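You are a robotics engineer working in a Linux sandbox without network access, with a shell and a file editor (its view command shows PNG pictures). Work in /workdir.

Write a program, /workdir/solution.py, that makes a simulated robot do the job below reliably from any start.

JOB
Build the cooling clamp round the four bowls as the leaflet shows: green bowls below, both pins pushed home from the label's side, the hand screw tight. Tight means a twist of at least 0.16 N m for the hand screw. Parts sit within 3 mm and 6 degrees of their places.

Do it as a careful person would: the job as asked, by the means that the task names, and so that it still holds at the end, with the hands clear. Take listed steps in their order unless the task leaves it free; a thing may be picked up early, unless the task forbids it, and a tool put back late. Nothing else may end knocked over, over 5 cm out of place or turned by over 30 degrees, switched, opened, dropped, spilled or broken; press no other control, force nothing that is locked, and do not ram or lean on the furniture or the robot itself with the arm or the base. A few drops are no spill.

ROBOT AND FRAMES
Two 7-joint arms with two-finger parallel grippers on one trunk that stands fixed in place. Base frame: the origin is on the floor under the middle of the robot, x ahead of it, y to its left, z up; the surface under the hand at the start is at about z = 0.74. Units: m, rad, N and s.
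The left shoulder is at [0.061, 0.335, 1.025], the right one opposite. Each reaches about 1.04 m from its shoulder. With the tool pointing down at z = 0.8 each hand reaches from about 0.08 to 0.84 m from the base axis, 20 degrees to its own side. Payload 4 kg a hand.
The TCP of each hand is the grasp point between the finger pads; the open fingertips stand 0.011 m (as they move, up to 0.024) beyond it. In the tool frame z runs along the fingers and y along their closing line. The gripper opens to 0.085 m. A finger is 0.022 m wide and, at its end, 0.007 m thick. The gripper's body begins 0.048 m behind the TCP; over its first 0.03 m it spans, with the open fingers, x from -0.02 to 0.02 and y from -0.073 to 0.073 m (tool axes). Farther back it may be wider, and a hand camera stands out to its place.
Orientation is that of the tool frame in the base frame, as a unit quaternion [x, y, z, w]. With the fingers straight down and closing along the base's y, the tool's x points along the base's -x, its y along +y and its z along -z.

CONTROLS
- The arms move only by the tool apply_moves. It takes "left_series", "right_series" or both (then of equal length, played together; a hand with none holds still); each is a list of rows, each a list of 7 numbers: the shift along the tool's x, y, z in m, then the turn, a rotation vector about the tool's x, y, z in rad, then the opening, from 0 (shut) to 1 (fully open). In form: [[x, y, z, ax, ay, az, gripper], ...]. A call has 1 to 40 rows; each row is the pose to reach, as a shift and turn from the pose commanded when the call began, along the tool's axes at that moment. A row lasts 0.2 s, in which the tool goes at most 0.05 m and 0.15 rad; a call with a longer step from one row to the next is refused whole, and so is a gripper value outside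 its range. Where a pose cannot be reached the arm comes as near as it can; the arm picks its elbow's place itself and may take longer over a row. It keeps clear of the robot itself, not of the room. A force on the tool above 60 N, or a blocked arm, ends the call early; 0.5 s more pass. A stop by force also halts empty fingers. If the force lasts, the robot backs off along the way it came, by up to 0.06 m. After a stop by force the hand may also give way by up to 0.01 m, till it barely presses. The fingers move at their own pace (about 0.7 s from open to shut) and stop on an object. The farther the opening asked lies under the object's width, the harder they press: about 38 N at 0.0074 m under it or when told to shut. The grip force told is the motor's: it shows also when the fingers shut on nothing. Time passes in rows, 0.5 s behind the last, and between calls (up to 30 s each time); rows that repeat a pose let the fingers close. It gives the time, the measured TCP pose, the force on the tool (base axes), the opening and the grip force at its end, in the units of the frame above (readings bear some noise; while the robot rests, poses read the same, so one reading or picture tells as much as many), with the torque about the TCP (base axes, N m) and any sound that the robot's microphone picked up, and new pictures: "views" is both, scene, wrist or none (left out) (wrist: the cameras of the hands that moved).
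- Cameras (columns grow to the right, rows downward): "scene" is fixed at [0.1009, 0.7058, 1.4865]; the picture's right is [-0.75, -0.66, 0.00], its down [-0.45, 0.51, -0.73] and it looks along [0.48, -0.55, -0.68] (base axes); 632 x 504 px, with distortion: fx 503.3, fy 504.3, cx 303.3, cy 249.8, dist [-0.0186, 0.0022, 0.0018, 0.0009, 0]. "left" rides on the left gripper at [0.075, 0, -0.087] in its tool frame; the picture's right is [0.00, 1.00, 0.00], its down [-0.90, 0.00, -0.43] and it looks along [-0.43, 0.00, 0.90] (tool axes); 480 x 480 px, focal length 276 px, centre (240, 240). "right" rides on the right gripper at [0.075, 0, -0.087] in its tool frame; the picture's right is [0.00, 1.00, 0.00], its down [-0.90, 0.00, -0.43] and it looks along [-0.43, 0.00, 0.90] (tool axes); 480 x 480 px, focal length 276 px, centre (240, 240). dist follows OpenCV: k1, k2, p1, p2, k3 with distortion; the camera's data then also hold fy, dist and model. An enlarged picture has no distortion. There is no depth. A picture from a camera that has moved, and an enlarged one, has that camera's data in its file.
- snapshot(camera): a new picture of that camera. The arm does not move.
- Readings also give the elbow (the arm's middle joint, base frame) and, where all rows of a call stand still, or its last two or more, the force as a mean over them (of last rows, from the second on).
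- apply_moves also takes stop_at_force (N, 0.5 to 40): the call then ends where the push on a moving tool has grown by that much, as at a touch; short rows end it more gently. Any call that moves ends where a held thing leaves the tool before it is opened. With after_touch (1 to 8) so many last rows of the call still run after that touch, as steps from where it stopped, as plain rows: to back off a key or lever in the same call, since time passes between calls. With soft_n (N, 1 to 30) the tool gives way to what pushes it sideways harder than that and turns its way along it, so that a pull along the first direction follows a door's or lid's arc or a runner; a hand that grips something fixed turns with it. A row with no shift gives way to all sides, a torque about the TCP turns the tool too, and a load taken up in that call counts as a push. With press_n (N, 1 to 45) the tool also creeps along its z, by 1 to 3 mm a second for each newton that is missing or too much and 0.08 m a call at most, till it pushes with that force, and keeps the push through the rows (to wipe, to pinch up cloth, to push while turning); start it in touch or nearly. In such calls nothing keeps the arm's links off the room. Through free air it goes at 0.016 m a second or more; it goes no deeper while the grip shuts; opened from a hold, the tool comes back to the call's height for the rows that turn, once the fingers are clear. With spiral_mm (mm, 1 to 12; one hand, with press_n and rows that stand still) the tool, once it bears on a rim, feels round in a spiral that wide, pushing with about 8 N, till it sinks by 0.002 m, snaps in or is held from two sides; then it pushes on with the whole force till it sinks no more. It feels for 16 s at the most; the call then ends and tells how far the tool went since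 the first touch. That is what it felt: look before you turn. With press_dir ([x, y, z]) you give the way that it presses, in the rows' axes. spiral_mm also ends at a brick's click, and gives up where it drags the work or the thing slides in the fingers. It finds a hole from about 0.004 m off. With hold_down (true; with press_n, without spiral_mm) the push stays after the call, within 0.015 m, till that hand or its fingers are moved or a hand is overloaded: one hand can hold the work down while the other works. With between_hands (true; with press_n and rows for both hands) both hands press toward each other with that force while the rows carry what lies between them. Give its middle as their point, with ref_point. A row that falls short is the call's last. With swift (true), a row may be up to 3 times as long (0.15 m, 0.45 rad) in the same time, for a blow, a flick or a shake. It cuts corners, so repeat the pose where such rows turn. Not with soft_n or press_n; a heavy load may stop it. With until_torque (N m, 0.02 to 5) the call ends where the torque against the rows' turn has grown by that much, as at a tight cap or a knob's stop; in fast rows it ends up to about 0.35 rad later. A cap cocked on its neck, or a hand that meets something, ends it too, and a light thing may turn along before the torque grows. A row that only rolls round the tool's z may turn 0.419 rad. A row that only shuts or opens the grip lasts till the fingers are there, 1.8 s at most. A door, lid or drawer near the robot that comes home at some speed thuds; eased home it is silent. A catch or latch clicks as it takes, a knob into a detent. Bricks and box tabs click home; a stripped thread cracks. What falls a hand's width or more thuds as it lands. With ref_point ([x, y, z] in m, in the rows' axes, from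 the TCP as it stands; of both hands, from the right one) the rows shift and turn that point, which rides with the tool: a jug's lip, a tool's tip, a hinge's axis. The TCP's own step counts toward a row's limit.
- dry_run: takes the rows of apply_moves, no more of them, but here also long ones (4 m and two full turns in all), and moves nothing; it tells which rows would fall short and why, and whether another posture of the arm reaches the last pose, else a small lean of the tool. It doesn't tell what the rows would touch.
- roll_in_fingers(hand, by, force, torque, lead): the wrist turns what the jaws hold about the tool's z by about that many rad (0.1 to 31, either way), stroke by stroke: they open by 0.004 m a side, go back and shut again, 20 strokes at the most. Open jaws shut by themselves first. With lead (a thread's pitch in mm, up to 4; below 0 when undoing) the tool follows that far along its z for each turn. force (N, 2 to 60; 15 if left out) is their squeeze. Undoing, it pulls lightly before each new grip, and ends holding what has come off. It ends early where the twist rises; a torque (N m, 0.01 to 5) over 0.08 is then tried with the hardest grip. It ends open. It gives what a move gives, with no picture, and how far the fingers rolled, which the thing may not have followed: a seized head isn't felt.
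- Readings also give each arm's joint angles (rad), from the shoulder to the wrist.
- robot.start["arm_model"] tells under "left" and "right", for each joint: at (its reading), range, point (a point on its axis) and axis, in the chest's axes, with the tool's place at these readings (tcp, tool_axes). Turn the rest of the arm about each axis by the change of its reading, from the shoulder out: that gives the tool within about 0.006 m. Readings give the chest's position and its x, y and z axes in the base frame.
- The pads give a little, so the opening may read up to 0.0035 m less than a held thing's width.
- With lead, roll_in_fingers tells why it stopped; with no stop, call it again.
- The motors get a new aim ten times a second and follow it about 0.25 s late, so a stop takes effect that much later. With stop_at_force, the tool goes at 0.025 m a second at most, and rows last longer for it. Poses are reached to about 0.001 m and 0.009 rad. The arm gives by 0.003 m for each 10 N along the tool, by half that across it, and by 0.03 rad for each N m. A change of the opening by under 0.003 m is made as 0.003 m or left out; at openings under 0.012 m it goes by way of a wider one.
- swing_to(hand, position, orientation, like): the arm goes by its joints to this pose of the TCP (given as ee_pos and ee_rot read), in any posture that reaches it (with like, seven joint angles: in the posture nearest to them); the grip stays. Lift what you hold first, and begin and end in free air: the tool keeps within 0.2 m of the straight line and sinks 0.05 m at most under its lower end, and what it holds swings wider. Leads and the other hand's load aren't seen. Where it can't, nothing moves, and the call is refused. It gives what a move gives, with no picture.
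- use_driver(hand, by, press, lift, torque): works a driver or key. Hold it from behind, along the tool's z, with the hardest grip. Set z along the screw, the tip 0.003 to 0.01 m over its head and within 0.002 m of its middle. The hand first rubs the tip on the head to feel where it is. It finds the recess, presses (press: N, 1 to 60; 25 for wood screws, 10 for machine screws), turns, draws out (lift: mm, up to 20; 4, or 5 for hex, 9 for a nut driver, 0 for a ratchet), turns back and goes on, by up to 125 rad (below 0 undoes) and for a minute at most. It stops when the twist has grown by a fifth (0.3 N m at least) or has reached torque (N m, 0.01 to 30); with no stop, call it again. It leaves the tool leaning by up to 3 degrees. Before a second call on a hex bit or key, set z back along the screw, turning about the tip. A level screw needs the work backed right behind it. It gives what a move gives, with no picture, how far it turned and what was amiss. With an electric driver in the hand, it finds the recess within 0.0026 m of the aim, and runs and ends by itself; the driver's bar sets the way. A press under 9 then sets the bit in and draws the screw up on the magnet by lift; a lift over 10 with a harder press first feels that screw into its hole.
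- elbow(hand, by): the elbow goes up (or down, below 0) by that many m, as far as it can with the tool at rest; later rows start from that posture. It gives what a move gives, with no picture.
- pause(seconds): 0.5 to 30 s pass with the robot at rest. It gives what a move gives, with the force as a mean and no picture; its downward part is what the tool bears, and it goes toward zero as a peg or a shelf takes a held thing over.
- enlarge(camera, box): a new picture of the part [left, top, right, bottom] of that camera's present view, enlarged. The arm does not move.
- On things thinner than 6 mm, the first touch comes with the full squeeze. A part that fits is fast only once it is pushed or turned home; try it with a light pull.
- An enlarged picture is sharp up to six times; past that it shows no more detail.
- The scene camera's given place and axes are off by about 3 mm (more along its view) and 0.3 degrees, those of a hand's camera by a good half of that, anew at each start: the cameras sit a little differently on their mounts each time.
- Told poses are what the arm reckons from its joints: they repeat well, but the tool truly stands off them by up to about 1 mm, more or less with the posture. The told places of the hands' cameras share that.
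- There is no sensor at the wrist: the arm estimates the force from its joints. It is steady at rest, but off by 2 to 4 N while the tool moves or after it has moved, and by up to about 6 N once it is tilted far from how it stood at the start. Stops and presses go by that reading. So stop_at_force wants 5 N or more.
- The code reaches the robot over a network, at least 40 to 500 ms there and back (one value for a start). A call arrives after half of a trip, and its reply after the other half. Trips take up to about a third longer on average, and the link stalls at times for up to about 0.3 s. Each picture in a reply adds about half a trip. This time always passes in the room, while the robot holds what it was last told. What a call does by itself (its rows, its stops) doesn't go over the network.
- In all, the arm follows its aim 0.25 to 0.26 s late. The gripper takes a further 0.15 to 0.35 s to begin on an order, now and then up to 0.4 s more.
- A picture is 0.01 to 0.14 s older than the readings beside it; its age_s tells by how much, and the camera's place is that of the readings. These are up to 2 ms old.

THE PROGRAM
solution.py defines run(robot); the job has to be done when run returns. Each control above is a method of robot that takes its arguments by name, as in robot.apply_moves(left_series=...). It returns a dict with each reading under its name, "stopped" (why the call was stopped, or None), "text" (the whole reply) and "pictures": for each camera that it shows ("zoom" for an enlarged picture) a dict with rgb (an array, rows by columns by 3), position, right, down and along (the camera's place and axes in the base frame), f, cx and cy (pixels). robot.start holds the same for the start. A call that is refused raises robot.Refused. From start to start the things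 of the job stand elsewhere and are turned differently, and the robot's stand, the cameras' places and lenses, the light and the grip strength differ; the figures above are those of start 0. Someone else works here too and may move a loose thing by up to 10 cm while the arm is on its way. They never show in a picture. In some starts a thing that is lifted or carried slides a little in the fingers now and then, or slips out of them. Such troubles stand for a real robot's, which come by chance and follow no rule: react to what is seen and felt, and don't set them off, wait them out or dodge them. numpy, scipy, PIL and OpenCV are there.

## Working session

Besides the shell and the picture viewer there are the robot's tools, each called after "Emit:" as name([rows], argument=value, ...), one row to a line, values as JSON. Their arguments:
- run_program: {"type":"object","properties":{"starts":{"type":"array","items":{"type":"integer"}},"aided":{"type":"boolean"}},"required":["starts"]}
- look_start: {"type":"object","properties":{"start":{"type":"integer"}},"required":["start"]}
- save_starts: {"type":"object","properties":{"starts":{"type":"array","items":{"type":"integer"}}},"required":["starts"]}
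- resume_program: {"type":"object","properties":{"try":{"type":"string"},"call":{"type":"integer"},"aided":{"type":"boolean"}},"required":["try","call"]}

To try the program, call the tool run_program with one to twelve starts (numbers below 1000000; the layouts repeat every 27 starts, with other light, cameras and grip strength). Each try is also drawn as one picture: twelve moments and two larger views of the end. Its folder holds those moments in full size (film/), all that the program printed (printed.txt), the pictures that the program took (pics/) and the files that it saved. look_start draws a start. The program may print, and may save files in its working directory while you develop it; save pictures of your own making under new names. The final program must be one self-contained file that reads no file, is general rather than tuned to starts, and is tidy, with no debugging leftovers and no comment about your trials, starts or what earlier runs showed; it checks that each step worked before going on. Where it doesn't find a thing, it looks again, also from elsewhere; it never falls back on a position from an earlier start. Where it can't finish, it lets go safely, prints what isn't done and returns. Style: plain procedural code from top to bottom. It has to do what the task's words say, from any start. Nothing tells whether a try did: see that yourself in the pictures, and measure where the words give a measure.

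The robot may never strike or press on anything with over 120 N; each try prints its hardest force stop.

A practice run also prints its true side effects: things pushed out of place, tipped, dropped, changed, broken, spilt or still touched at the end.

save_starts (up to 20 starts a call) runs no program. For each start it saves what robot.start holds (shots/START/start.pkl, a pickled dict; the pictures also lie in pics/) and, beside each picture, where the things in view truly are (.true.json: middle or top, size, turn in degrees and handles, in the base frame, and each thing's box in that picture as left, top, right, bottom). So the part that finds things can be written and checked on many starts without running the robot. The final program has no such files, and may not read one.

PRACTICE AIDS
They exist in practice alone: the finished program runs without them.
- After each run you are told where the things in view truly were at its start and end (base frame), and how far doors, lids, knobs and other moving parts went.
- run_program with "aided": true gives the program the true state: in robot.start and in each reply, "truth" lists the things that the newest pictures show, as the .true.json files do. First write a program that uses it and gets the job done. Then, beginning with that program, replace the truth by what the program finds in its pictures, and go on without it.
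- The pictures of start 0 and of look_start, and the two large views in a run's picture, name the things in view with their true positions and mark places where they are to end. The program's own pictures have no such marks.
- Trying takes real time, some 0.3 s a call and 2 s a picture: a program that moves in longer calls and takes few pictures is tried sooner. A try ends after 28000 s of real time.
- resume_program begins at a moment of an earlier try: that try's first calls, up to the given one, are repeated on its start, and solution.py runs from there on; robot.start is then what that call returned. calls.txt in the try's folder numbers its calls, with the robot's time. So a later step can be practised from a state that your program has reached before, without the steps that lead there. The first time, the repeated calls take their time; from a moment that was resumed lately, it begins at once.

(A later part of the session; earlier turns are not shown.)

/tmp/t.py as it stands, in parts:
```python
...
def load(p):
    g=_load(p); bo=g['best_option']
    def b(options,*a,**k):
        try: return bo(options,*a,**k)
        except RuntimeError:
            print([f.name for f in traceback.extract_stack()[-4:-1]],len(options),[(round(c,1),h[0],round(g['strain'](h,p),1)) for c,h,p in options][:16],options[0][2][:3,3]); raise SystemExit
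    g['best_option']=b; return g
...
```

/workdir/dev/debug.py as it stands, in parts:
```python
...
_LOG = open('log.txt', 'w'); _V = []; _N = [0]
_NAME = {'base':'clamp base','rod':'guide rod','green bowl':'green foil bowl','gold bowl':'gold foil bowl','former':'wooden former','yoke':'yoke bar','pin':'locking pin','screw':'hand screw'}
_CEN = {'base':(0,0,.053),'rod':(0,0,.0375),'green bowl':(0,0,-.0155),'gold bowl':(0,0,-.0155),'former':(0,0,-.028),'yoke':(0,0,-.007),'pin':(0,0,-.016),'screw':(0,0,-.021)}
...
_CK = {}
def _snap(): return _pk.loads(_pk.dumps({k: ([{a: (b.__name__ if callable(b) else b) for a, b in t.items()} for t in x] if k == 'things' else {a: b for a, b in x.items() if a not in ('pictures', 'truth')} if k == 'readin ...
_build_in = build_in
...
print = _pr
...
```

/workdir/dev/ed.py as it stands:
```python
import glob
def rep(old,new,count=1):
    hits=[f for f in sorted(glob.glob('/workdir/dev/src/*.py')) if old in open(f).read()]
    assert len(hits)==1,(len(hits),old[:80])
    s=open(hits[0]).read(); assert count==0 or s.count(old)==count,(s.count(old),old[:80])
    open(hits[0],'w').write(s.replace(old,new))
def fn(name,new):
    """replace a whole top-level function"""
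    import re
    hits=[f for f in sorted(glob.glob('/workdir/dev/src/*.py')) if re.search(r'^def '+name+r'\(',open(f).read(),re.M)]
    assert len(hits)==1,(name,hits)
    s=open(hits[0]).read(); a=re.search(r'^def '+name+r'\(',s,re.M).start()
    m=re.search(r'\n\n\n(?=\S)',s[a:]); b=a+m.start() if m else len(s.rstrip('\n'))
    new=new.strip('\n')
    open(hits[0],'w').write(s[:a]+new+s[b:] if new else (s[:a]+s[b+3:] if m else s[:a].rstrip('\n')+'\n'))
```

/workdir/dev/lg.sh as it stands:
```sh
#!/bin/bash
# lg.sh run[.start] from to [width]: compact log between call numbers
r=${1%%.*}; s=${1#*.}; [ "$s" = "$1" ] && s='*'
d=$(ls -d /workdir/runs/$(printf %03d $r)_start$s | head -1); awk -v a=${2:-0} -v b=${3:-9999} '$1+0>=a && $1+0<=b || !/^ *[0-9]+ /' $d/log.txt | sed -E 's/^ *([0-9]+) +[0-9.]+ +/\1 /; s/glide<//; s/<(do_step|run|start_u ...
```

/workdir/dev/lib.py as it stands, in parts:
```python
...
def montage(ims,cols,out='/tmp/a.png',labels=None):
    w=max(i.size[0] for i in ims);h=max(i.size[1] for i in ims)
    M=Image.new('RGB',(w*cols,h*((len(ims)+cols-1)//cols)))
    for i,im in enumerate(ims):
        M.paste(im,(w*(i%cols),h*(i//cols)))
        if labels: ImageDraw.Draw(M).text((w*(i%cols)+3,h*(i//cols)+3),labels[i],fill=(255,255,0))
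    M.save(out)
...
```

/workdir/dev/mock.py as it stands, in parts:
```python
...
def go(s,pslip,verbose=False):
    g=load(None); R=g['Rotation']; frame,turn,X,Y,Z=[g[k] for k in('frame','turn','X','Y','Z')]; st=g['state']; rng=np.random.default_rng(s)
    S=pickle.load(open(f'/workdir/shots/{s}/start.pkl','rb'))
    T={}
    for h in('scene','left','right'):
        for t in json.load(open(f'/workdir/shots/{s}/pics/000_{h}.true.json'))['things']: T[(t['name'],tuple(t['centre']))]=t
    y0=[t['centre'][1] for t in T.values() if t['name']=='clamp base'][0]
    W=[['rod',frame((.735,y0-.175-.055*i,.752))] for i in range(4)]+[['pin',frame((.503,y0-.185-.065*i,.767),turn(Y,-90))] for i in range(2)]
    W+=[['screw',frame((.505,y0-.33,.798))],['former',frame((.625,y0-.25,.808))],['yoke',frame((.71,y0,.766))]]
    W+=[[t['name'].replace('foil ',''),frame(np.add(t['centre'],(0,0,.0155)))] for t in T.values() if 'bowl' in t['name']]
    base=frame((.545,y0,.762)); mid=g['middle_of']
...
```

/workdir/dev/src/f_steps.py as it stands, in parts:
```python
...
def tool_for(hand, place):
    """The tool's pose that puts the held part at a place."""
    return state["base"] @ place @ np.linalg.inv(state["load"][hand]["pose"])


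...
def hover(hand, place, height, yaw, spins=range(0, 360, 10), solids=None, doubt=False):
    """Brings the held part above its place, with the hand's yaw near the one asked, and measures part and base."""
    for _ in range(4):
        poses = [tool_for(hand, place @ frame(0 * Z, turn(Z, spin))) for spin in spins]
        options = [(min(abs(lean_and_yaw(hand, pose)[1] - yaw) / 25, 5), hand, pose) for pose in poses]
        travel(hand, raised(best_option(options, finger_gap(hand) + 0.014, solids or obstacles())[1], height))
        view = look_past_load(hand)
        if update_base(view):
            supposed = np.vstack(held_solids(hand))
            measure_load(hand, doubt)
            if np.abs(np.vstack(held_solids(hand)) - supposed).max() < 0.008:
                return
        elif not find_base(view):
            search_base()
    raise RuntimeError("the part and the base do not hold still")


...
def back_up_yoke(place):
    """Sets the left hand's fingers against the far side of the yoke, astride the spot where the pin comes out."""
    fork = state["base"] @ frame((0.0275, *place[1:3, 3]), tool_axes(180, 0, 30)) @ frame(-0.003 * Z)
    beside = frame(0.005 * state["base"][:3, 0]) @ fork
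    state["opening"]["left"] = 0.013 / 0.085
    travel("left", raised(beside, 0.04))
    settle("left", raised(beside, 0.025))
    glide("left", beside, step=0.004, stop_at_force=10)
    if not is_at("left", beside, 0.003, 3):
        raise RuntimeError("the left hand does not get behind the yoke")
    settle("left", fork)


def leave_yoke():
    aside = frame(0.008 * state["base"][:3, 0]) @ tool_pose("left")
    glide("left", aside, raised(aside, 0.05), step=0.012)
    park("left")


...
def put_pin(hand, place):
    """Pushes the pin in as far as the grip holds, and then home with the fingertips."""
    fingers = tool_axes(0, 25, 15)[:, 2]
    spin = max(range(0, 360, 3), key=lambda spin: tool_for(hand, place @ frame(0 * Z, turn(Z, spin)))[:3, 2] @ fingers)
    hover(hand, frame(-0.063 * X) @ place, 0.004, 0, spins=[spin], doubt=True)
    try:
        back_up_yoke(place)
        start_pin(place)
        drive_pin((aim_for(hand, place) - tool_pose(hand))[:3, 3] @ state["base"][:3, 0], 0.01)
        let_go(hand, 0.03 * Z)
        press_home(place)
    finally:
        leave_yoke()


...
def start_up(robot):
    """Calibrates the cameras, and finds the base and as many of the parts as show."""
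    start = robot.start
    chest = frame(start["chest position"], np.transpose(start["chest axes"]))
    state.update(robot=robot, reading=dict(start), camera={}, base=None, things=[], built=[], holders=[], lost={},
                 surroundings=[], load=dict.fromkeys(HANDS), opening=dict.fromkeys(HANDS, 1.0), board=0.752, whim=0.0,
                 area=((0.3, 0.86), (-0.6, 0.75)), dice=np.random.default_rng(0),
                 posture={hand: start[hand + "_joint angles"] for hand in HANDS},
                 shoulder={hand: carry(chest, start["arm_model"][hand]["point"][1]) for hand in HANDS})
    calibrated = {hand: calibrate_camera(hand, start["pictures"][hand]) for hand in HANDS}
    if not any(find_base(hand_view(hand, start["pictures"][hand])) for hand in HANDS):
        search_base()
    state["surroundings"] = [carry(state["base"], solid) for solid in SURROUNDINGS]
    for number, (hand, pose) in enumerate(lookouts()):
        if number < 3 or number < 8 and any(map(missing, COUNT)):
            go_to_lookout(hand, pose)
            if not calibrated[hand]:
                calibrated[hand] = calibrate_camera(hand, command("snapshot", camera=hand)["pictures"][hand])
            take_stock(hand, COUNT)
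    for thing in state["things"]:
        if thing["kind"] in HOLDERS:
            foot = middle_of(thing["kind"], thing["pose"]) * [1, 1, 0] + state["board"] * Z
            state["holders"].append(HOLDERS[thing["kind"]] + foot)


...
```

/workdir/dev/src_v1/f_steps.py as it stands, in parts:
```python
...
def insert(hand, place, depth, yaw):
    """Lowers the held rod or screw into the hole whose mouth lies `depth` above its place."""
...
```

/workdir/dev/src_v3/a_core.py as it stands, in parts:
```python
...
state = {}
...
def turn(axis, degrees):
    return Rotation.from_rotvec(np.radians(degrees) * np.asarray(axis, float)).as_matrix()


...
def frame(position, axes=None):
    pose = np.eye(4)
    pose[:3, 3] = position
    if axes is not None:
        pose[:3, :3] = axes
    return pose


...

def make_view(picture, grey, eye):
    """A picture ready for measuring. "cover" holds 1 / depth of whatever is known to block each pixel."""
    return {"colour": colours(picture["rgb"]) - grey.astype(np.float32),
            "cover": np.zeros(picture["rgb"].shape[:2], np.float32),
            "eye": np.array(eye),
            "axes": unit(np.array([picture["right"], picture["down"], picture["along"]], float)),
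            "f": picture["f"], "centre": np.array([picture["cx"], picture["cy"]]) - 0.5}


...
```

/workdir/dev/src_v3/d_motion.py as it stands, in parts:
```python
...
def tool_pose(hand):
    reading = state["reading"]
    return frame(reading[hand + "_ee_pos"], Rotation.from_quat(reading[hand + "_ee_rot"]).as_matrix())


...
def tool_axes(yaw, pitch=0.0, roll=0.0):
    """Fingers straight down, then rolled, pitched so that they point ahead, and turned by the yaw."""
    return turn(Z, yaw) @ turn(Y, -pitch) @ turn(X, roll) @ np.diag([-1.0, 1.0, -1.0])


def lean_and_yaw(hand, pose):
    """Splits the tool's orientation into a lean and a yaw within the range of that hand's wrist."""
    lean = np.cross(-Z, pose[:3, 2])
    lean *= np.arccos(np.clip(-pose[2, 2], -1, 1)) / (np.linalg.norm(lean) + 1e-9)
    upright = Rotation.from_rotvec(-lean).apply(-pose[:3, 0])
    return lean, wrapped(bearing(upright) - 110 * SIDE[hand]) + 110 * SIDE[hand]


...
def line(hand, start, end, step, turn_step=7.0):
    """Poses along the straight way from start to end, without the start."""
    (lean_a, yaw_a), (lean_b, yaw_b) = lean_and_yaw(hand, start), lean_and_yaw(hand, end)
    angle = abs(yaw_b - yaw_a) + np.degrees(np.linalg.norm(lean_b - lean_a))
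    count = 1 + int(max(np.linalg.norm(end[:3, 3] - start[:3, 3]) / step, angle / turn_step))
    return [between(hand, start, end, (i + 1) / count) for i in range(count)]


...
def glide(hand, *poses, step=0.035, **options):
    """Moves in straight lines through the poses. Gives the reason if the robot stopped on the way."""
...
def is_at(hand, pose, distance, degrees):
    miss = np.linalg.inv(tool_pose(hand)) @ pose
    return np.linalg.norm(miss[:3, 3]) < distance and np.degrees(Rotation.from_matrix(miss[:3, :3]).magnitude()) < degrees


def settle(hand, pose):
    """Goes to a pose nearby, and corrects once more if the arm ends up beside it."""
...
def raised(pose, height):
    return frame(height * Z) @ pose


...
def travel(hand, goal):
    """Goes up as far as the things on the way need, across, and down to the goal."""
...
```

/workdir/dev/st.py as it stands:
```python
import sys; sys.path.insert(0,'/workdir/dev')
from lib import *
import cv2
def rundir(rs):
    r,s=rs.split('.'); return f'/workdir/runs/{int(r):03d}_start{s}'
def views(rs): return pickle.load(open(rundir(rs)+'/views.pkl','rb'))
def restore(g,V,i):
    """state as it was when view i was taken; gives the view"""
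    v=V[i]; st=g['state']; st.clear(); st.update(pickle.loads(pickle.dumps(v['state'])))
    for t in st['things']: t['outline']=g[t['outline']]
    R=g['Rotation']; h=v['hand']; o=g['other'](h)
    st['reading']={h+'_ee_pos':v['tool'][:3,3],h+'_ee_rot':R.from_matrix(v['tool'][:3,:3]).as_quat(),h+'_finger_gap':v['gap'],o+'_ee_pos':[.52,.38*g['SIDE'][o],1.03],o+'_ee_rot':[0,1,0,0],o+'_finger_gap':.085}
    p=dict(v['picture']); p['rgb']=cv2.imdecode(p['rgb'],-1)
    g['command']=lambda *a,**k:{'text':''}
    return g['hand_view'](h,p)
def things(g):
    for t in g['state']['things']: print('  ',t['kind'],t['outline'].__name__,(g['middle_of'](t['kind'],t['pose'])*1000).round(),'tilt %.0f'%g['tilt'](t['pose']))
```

```bash
cd /workdir && cat > dev/l.sh <<'E'
#!/bin/bash
# l.sh RUN.START from to [width]: log without travel and base fits
dev/lg.sh $1 $2 $3 400 | grep -v "travel<\|travel \|fit base" | sed -E 's/<build_in//; s/!! .*stopped in row ([0-9]+)[^:]*: (.{0,22}).*/STOP\1 \2/; s/<(put_[a-z]+|search)//; s/ +$//' | cut -c1-${4:-150}
E
chmod +x dev/l.sh; dev/l.sh 23.12 440 700
```

```text
440 R lift 7 [481.7 -105.9 821.8] yaw 0 F [-2.3 -1.5 -2.1] gap 12.8/25
448 fit pin fit_load<measure_load<hover v [6] sup 0.78 moved [-0.2 0.1 -0.2] 0.5deg tilt 89.7 err [0 0 -0.7] truth [482 -21 866] y-90 t18
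448 fit pin fit_load<measure_load<hover v [6] sup 0.78 moved [-0.2 0.1 -0.2] 0.6deg tilt 89.4 err [0 -0 -0.8] truth [482 -21 866] y-90 t18
448 fit pin fit_load<measure_load<hover v [6] sup 0.80 moved [-0.1 -0 0.1] 1.2deg tilt 88.9 err [0.1 -0.1 -0.6] truth [482 -21 866] y-90 t18
448 fit pin fit_load<measure_load<hover v [6] sup 0.80 moved [-0.1 -0 0.1] 1.2deg tilt 88.9 err [0.1 -0.1 -0.6] truth [482 -21 866] y-90 t18
449 fit pin fit_load<measure_load<hover v [7] sup 0.96 moved [0.2 0.2 0.2] 0.5deg tilt 90.1 err [0.2 0.2 -0.4] truth [482 -21 866] y-90 t18
451 L settle<back_up_yoke 3 [577.7 -20.3 888.4] yaw 180 F [0.1 -0.1 0.7] gap 13.2/0
452 L settle<back_up_yoke 2 [578.3 -21.2 888.6] yaw 181 F [0.1 -1.1 0.2] gap 13.2/0
453 L back_up_yoke 8 [578.3 -20.9 863.9] yaw 180 F [0.1 -0.9 -0.6] gap 13.2/0
454 L settle<back_up_yoke 2 [572.8 -21.2 864] yaw 180 F [-0.4 -0.1 0] gap 13.2/0
455 R settle<start_pin 3 [456.4 -27.4 876.3] yaw -4 F [-2.6 -1.1 -1] gap 12.8/25
456 fit pin fit_load<start_pin v [8] sup 0.96 moved [-0 0 -0.1] 0.2deg tilt 90.1 err [0.8 -0.3 0.2] truth [493 -22 862] y-90 t18
458 R settle<start_pin 2 [461.2 -28.4 875.2] yaw -4 F [-3.6 -1.4 -1.3] gap 12.8/26
459 L squeeze<start_pin 10 [571.4 -19.7 864.3] yaw 180 F [11.5 -3 -4.6] gap 12.8/0
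459 R (both) [478.2 -26.2 873.2] F [-15.9 -0.8 0.2] gap 12.8
460 truth [(' pin', '[515 -21 860]', -90, 18), (' pin', '[519 -170 767]', -90, 0), ('base', '[545 80 815]', -90, 0)]
461 L squeeze<start_pin 4 [572.6 -20.6 863.1] yaw 180 F [-0.2 -0.5 -0.1] gap 13.2/0
461 R (both) [478.2 -26.2 872.9] F [-5.1 1.7 -2.6] gap 12.8
462 truth [(' pin', '[515 -21 860]', -90, 18), (' pin', '[519 -170 767]', -90, 0), ('base', '[545 80 815]', -90, 0)]
464 fit pin fit_load<start_pin v [11] sup 0.95 moved [-0.5 0.1 0.1] 0.5deg tilt 89.9 err [-0.1 -0 -1.3] truth [515 -21 860] y-90 t18
465 L squeeze<drive_pin 16 [571.4 -20 865.1] yaw 180 F [15.4 -3.4 -3.2] gap 12.8/0
465 R (both) [508.7 -25.7 872.7] F [-21.3 -0.9 0.2] gap 12.4
466 truth [(' pin', '[538 -21 862]', -90, 19), (' pin', '[519 -170 767]', -90, 0), ('base', '[545 80 815]', -90, 0)]
467 L squeeze<drive_pin 5 [572.1 -21 864] yaw 180 F [0.2 0.8 -0.9] gap 13.2/0
467 R (both) [508.8 -25.7 872.7] F [-4.4 3.1 -2.8] gap 12.4
468 truth [(' pin', '[538 -21 862]', -90, 19), (' pin', '[519 -170 767]', -90, 0), ('base', '[545 80 815]', -90, 0)]
469 R set_gap<let_go 4 [508.8 -25.7 872.7] yaw -4 F [-1.4 -0.1 -1.4] gap 26.4/0
470 R let_go 5 [510.3 -28.1 905.6] yaw -4 F [-2.5 -2.3 -1.9] gap 26.4/0
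471 R press_home 8 [448.7 -22.7 903.8] yaw 0 F [-2 -1.6 -0.8] gap 0/21
472 R settle<press_home 4 [449 -23.3 879.7] yaw -0 F [-2 0.1 -0.6] gap 0/21
473 R settle<press_home 2 [448.6 -22.3 879.6] yaw 0 F [-2.1 0.3 -1] gap 0/20
474 R press_home 13 [486.8 -23.3 879] yaw 1 F [-2.5 -1 -1.8] gap 0/21  STOP13 the force on the tool
475 L squeeze<drive_pin<press_home 12 [572.8 -17.4 867] yaw 180 F [30.6 -7.6 -5] gap 12.4/0
475 R (both) [496.3 -19.7 878.3] F [-36.9 -5.9 4.7] gap 0
476 truth [(' pin', '[546 -20 862]', -91, 26), (' pin', '[519 -170 767]', -90, 0), ('base', '[546 81 815]', -90, 0)]
477 L squeeze<drive_pin<press_home 9 [573.5 -20.6 863.9] yaw 180 F [3.2 0.8 0.7] gap 13.2/0
477 R (both) [494.9 -22.9 878.5] F [-2.1 -1.1 -2.5] gap 0
478 truth [(' pin', '[546 -20 862]', -89, 27), (' pin', '[519 -170 767]', -90, 0), ('base', '[546 81 815]', -90, 0)]
479 R press_home 7 [485 -22.5 918.8] yaw 0 F [-1.7 -1.6 -1.3] gap 0/21
480 L leave_yoke 7 [580.8 -21.5 912.6] yaw 180 F [1.2 -0.5 -0.3] gap 13.2/0
486 fit pin measure<inspect v [13] sup 0.92 moved [-1 1.6 2.5] 5.3deg tilt 90.8 err [-1.1 0.3 1.6] truth [546 -21 862] y-93 t24
486 PRINT The pin is not quite in its place.
490 L settle<back_up_yoke 3 [579.5 -17.9 890.1] yaw 180 F [-0.6 0.4 2.8] gap 12.8/0
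491 L settle<back_up_yoke 2 [579.5 -17.8 889.6] yaw 181 F [-0.1 1.9 4.3] gap 13.2/0
492 L back_up_yoke<press_pin 8 [580.2 -17.8 889.4] yaw 181 F [-0.1 0.2 1.2] gap 12.8/0  STOP4 the force on the tool
493 L leave_yoke<press_pin 7 [587 -16.9 938.5] yaw 181 F [-0.2 0 -0.8] gap 13.2/0
495 PRINT Trying again: the left hand does not get behind the yoke.
498 fit pin measure v [15] sup 0.90 moved [-0.4 -0.1 1.4] 0.7deg tilt 90.2 err [-1.4 -0.6 2.9] truth [546 -20 862] y-96 t19
498 fit pin measure v [15] sup 0.88 moved [7.6 -0.7 1.5] 0.7deg tilt 90.2 err [-1.5 -0.6 2.9] truth [546 -20 862] y-96 t19
498 fit pin measure v [15] sup 0.35 moved [2.4 -0.5 -0.1] 0.4deg tilt 90.8 err [-14.6 0.3 1.3] truth [546 -20 862] y-96 t19
498 fit pin measure v [15] sup 0.42 moved [-0.3 -3.4 -0] 0.5deg tilt 90.8 err [-25.3 -2.3 1.3] truth [546 -20 862] y-96 t19
498 fit pin measure v [15] sup 0.50 moved [-0.3 -3.1 0.1] 0.8deg tilt 90.8 err [-33.3 -1.5 1.2] truth [546 -20 862] y-96 t19
498 ===== result pin 1 True
498 ===== pin 2
501 fit pin measure v [17] sup 0.86 moved [1.2 0.7 0.1] 1.3deg tilt 89.8 err [-0.4 -0.3 -1] truth [519 -170 767] y-90 t0
506 fit pin measure<fetch v [19] sup 0.98 moved [1.8 0.2 -1.7] 0.8deg tilt 90.6 err [1.3 -0.2 -2.5] truth [519 -170 767] y-90 t0
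506 fit pin measure<fetch v [18, 19] sup 0.98 moved [-0.9 0 0.9] 0.2deg tilt 90.4 err [0.4 -0.1 -1.6] truth [519 -170 767] y-90 t0
507 R fetch 4 [465.1 -170.9 816.2] yaw 0 F [-1.5 -0.4 -1.1] gap 26.8/0
508 R settle<fetch 2 [468.6 -170 808.7] yaw 0 F [-1.2 -1 -0.6] gap 26.8/0
509 R fetch 9 [481.8 -169.5 779.7] yaw 0 F [-2.1 -2.2 -2] gap 26.8/0
510 R set_gap<fetch 4 [481.7 -169.6 779.6] yaw 0 F [-2.1 -2.2 -2.1] gap 12.8/26
511 R lift 7 [481.4 -169.7 819.8] yaw 0 F [-1.9 -0.5 -2] gap 12.8/26
519 fit pin fit_load<measure_load<hover v [22] sup 0.83 moved [0.1 0.3 -0.6] 0.4deg tilt 89.9 err [0 0.2 -2.6] truth [481 182 868] y-89 t16
519 fit pin fit_load<measure_load<hover v [22] sup 0.60 moved [-0.1 0.3 -1.2] 3.9deg tilt 86.4 err [-0.2 0.7 -4.1] truth [481 182 868] y-89 t16
519 fit pin fit_load<measure_load<hover v [22] sup 0.83 moved [0.1 0.3 -0.7] 0.5deg tilt 89.8 err [0 0.2 -2.7] truth [481 182 868] y-89 t16
520 fit pin fit_load<measure_load<hover v [23] sup 0.88 moved [0.7 -0.3 1.7] 0.6deg tilt 90.5 err [0.7 -0.1 -0.7] truth [481 182 868] y-89 t16
520 fit pin fit_load<measure_load<hover v [23] sup 0.87 moved [1.7 -0.3 1.5] 2.6deg tilt 92.5 err [1.8 -0.2 -0.4] truth [481 182 868] y-89 t16
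522 L settle<back_up_yoke 3 [578.3 184.4 888.2] yaw 180 F [0.5 1.3 -0.1] gap 13.2/0
523 L settle<back_up_yoke 2 [578.5 184 888.6] yaw 180 F [0.7 0.8 0.7] gap 13.2/0
524 L back_up_yoke 8 [579.5 184.9 863.6] yaw 180 F [0.7 0.1 0.4] gap 13.2/0
525 L settle<back_up_yoke 2 [573.9 184.5 864.2] yaw 181 F [0.4 0 -1.3] gap 13.2/0
526 L settle<back_up_yoke 2 [572.9 184.3 862.8] yaw 180 F [0.8 0.2 -0.3] gap 13.2/0
527 R settle<start_pin 3 [456.2 178.1 874.5] yaw -3 F [-2.8 -0.4 -1.6] gap 12.8/26
528 R settle<start_pin 2 [456 178 875.6] yaw -3 F [-2.6 0.4 -1.7] gap 12.8/26
529 fit pin fit_load<start_pin v [24] sup 0.94 moved [-0.1 0.2 -0.1] 0.1deg tilt 89.9 err [1.2 0.4 -0.7] truth [493 182 863] y-90 t16
531 R settle<start_pin 2 [460.8 178.4 874.2] yaw -3 F [-1.6 -0.1 -2] gap 12.8/26
532 L squeeze<start_pin 10 [571.5 184.8 863.7] yaw 180 F [13.8 -1.2 -4] gap 13.2/0
532 R (both) [474.6 180.5 872.1] F [-16.6 -3.3 -0.9] gap 12.8
533 truth [(' pin', '[546 -20 862]', -96, 19), (' pin', '[511 184 861]', -90, 17), ('base', '[546 81 815]', -90, 0)]
534 L squeeze<start_pin 4 [572.8 184.3 863.6] yaw 180 F [0.1 0.1 0.2] gap 13.2/0
534 R (both) [474.7 180.1 871.9] F [-7.7 0.1 -3.2] gap 12.8
535 truth [(' pin', '[546 -20 862]', -96, 19), (' pin', '[511 184 861]', -90, 17), ('base', '[546 81 815]', -90, 0)]
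537 fit pin fit_load<start_pin v [27] sup 0.95 moved [-0.1 -0.2 0.7] 0.9deg tilt 89.6 err [1.7 0.3 -2] truth [511 184 861] y-90 t17
538 L squeeze<drive_pin 17 [571.4 184.8 863.9] yaw 180 F [18.6 -1.6 -3.4] gap 13.2/0
538 R (both) [508.9 180.8 871.6] F [-21.6 -4.7 1.1] gap 12.8
539 truth [(' pin', '[546 -20 862]', -95, 19), (' pin', '[541 184 862]', -89, 17), ('base', '[546 82 815]', -90, 0)]
540 L squeeze<drive_pin 5 [573 184.3 862.9] yaw 180 F [-0.1 -0.2 -0.5] gap 13.2/0
540 R (both) [508.9 180.7 871.5] F [-5.7 2.8 -2.9] gap 12.8
541 truth [(' pin', '[546 -20 862]', -95, 19), (' pin', '[541 184 862]', -89, 17), ('base', '[546 82 815]', -90, 0)]
542 R set_gap<let_go 4 [509 180.6 871.5] yaw -2 F [-2.3 0.7 -0.5] gap 26.4/0
543 R let_go 5 [512.5 179 904.5] yaw -3 F [-2.6 -1.4 -2.1] gap 26.4/0
544 R press_home 8 [449.6 181.5 904.4] yaw 1 F [-2.2 -1.3 -1.1] gap 0/21
545 R settle<press_home 4 [448.8 182.4 880.6] yaw 0 F [-0.3 -1.3 -0.8] gap 0/21
546 R settle<press_home 2 [450.6 181.9 880.5] yaw 1 F [-0.3 -1.4 -1.2] gap 0/21
547 R press_home 13 [489.6 182 879.8] yaw 1 F [-2.3 -1.1 -1.6] gap 0/21  STOP13 the force on the tool
548 L squeeze<drive_pin<press_home 11 [570.8 186.3 865.2] yaw 180 F [34.3 -5.9 -5.4] gap 12.8/0
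548 R (both) [494.3 187.9 878.6] F [-32.5 -7.7 3.2] gap 0
549 truth [(' pin', '[546 -19 862]', -94, 20), (' pin', '[544 185 862]', -93, 18), ('base', '[546 83 815]', -89, 0)]
550 L squeeze<drive_pin<press_home 9 [573.2 183.8 861.6] yaw 180 F [-0.9 0 0.1] gap 13.2/0
550 R (both) [493.1 184.6 878.6] F [-4.6 0.1 -1.3] gap 0
551 truth [(' pin', '[546 -19 862]', -93, 20), (' pin', '[544 185 862]', -88, 19), ('base', '[546 83 815]', -89, 0)]
552 R press_home 8 [485.3 182.9 919.4] yaw 1 F [-1.3 -1.7 -0.9] gap 0/21
553 L leave_yoke 7 [581 184.3 911.8] yaw 180 F [1 -0.1 -1.1] gap 13.2/0
559 fit pin measure<inspect v [29] sup 0.85 moved [-1.2 1.3 -1] 4.9deg tilt 90.4 err [-1.3 -0.7 -0.8] truth [544 185 862] y-93 t18
559 fit pin measure<inspect v [29] sup 0.47 moved [1.2 1.9 -1.3] 4.9deg tilt 90.1 err [-6.9 -0.3 -1.2] truth [544 185 862] y-93 t18
559 fit pin measure<inspect v [29] sup 0.29 moved [-2.6 1.9 0.2] 2.6deg tilt 90 err [-18.6 0.4 0.2] truth [544 185 862] y-93 t18
559 fit pin measure<inspect v [29] sup 0.43 moved [-0.2 -1.4 -2.4] 0.1deg tilt 89.9 err [-24.2 -2.3 -2.3] truth [544 185 862] y-93 t18
559 fit pin measure<inspect v [29] sup 0.36 moved [-1.3 -1.1 0] 0.2deg tilt 89.9 err [-33.3 -2.1 0.1] truth [544 185 862] y-93 t18
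559 ===== result pin 2 True
560 PRINT Not done: rod 3, rod 4, bowl 1, bowl 2, bowl 3, bowl 4, former, yoke, pin 1, pin 2, tightening the hand screw.
560 END real 600 cpu 6 views 30
```

```bash
cd /workdir && python3 - <<'E'
import sys; sys.path.insert(0,'dev')
from ed import *
rep('''    beside = frame(0.005 * state["base"][:3, 0]) @ fork
    state["opening"]["left"] = 0.013 / 0.085
    travel("left", raised(beside, 0.04))
    settle("left", raised(beside, 0.025))
    glide("left", beside, step=0.004, stop_at_force=10)
    if not is_at("left", beside, 0.003, 3):
        raise RuntimeError("the left hand does not get behind the yoke")
    settle("left", fork)
''','''    behind_tip = frame(0.022 * state["base"][:3, 0]) @ fork
    state["opening"]["left"] = 0.013 / 0.085
    travel("left", raised(behind_tip, 0.015))
    settle("left", behind_tip)
    settle("left", fork)
    if not is_at("left", fork, 0.003, 3):
        raise RuntimeError("the left hand does not get behind the yoke")
''')
rep('''    aside = frame(0.008 * state["base"][:3, 0]) @ tool_pose("left")
    glide("left", aside, raised(aside, 0.05), step=0.012)
''','''    away = frame(0.024 * state["base"][:3, 0]) @ tool_pose("left")
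    glide("left", away, raised(away, 0.05), step=0.012)
''')
rep('''    fingers = tool_axes(0, 25, 15)[:, 2]
    spin = max(range(0, 360, 3), key=lambda spin: tool_for(hand, place @ frame(0 * Z, turn(Z, spin)))[:3, 2] @ fingers)
    hover(hand, frame(-0.063 * X) @ place, 0.004, 0, spins=[spin], doubt=True)
''','''    hover(hand, frame(-0.063 * X) @ place, 0.004, 0, spins=range(0, 360, 5), doubt=True)
''')
rep('''(min(abs(lean_and_yaw(hand, pose)[1] - yaw) / 25, 5), hand, pose) for pose in poses]''',
'''(min(abs(lean_and_yaw(hand, pose)[1] - yaw) / 25, 5) + 4 * abs(pose[2, 1]), hand, pose)
                   for pose in poses]''')
E
grep -n "no hand" runs/021_start14/log.txt | head -1; dev/l.sh 21.14 300 316 220; python3 - <<'E'
import sys; sys.path.insert(0,'/workdir/dev')
from st import *
g=load(None); V=views('21.14'); i=[k for k,v in enumerate(V) if any(f[0]=='yoke' for f in v['fits'])][-1]
v=restore(g,V,i); things(g); print(g['state']['base'][:3,3])
t=[t for t in g['state']['things'] if t['kind']=='yoke'][0]; print(t['pose'])
for h in g['HANDS']:
    for c,p in g['holds_of'](t,h):
        sol=g['obstacles'](t)
        walls=[(s.min(0),s.max(0),g['faces_of'](s)) for s in sol]
        P=g['carry'](p,g['hand_points'](0.054))
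        print(h,c,p[:3,3],g['lean_and_yaw'](h,p)[1],g['strain'](h,p),np.linalg.norm(g['from_shoulder'](h,p)),[(k,round(g['clearance']([w],P)*1000,1)) for k,w in enumerate(walls) if g['clearance']([w],P)<.01])
E
```

```text
295:302  507.6 PRINT Trying again: no hand gets at the yoke.
302 fit yoke measure v [101] sup 1.00 moved [-0.2 2.2 -0.7] 0.5deg tilt 1 err [-0.3 0.5 -0.5] truth [740 -20 759] y99 t0
302 PRINT Trying again: no hand gets at the yoke.
305 fit yoke measure v [103] sup 1.00 moved [0.1 -0.1 -0.3] 0.2deg tilt 1.3 err [-0.2 0.3 -0.8] truth [740 -20 759] y99 t0
305 PRINT Trying again: no hand gets at the yoke.
308 fit yoke measure v [105] sup 0.99 moved [-0.2 0.3 -0.3] 0.2deg tilt 1.5 err [-0.3 0.6 -1.1] truth [740 -20 759] y99 t0
308 PRINT Trying again: no hand gets at the yoke.
311 fit yoke measure v [107] sup 1.00 moved [-0 -0.2 -0] 0.1deg tilt 1.6 err [-0.4 0.4 -1.2] truth [740 -20 759] y99 t0
311 PRINT Trying again: no hand gets at the yoke.
314 fit yoke measure v [109] sup 0.96 moved [0.2 -0.1 -0.7] 0.3deg tilt 1.6 err [-0.2 0.3 -1.8] truth [740 -20 759] y99 t0
314 PRINT Trying again: no hand gets at the yoke.
   pin pin_outline [ 510. -205.  765.] tilt 90
   pin pin_outline [ 510. -270.  766.] tilt 90
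   screw screw_outline [ 503. -351.  777.] tilt 0
   yoke yoke_outline [738. -19. 761.] tilt 2
[ 0.5442 -0.02    0.762 ]
[[ 0.9863 -0.1632 -0.0226  0.7383]
 [ 0.1628  0.9865 -0.0201 -0.0195]
 [ 0.0256  0.0162  0.9995  0.7682]
 [ 0.      0.      0.      1.    ]]
left 0.0 [ 0.7366 -0.0109  0.7799] 99.05940820887332 0.8251809913066659 0.6847554297392 [(0, np.float64(5.8)), (1, np.float64(-4.6))]
left 1.0 [ 0.7361 -0.0077  0.7782] 98.92260906894893 0.06749168143035389 0.6620247504429106 [(0, np.float64(3.7)), (1, np.float64(-4.5))]
left 0.0 [ 0.7395 -0.0285  0.7797] 279.71023073136905 inf 0.8533255409251952 [(0, np.float64(5.4)), (1, np.float64(-14.6))]
left 1.0 [ 0.74   -0.0316  0.7778] 279.84822297803265 inf 0.8889113787481757 [(0, np.float64(3.3)), (1, np.float64(-19.4))]
right 0.0 [ 0.7366 -0.0109  0.7799] -260.9405917911267 inf 0.7912275492902532 [(0, np.float64(5.8)), (1, np.float64(-4.6))]
right 1.0 [ 0.7361 -0.0077  0.7782] -261.07739093105107 inf 0.8136539449525679 [(0, np.float64(3.7)), (1, np.float64(-4.5))]
right 0.0 [ 0.7395 -0.0285  0.7797] -80.28976926863095 1.962225815006961 0.7188667744502089 [(0, np.float64(5.4)), (1, np.float64(-14.6))]
right 1.0 [ 0.74   -0.0316  0.7778] -80.15177702196735 1.8916444993960946 0.7167493349818829 [(0, np.float64(3.3)), (1, np.float64(-19.4))]
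```

```bash
cd /workdir && python3 - <<'E'
import sys; sys.path.insert(0,'/workdir/dev')
from st import *
g=load(None)
for s in range(27):
    T=json.load(open(f'shots/{s}/pics/000_scene.true.json'))['things']
    d={t['name']:t for t in T}
    L=d.get('cooling clamp leaflet'); B=d['clamp base']
    if s<2: print(L,B)
    print(s,np.round(np.subtract(L['centre'],B['centre']),3) if L else None, L and L['yaw'], B['yaw'], end=' | ')
ims=[]
for s in (0,14):
    st=pickle.load(open(f'shots/{s}/start.pkl','rb')); p=st['pictures']['scene']
    T=json.load(open(f'shots/{s}/pics/000_scene.true.json'))['things']; B=[t for t in T if t['name']=='clamp base'][0]
    v=g['make_view'](p,np.array([5.1,0,0]),p['position']); im=Image.fromarray(p['rgb']).resize((1264,1008)); d=ImageDraw.Draw(im)
    y0=B['centre'][1]
    for y in (-.21,.21):
        for top,col in ((.87,'red'),(.89,'yellow'),(.91,'cyan')):
            P=g['project'](v,np.array([[.79,y0+y,.74],[top,y0+y,1.005]]))*2; d.line([tuple(P[0]),tuple(P[1])],fill=col)
    ims.append(im.crop((200,0,900,600)))
montage(ims,2)
E
```

```text
None {'name': 'clamp base', 'centre': [0.545, 0.03, 0.815], 'size': [0.244, 0.144, 0.126], 'yaw': -90.0, 'tilt': 0, 'foot_top_z': [0.752, 0.878], 'box': [295, 172, 415, 291]}
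0 None None -90.0 | None {'name': 'clamp base', 'centre': [0.545, 0.08, 0.815], 'size': [0.244, 0.144, 0.126], 'yaw': -90.0, 'tilt': 0, 'foot_top_z': [0.752, 0.878], 'box': [284, 178, 379, 280]}
1 None None -90.0 | 2 None None -90.0 | 3 None None -90.0 | 4 None None -90.0 | 5 None None -90.0 | 6 [ 0.35  -0.002  0.058] -91.0 -90.0 | 7 None None -90.0 | 8 [0.345 0.    0.058] -90.0 -90.0 | 9 None None -90.0 | 10 None None -90.0 | 11 None None -90.0 | 12 [0.345 0.    0.058] -90.0 -90.0 | 13 None None -90.0 | 14 None None -90.0 | 15 None None -90.0 | 16 None None -90.0 | 17 None None -90.0 | 18 None None -90.0 | 19 [ 0.351 -0.01   0.058] -90.0 -90.0 | 20 [0.345 0.    0.058] -90.0 -90.0 | 21 [0.345 0.    0.058] -90.0 -90.0 | 22 [0.345 0.    0.058] -90.0 -90.0 | 23 [0.351 0.094 0.058] -89.0 -90.0 | 24 [ 0.347 -0.012  0.058] -90.0 -90.0 | 25 None None -90.0 | 26 [0.345 0.    0.058] -90.0 -90.0 | 
```

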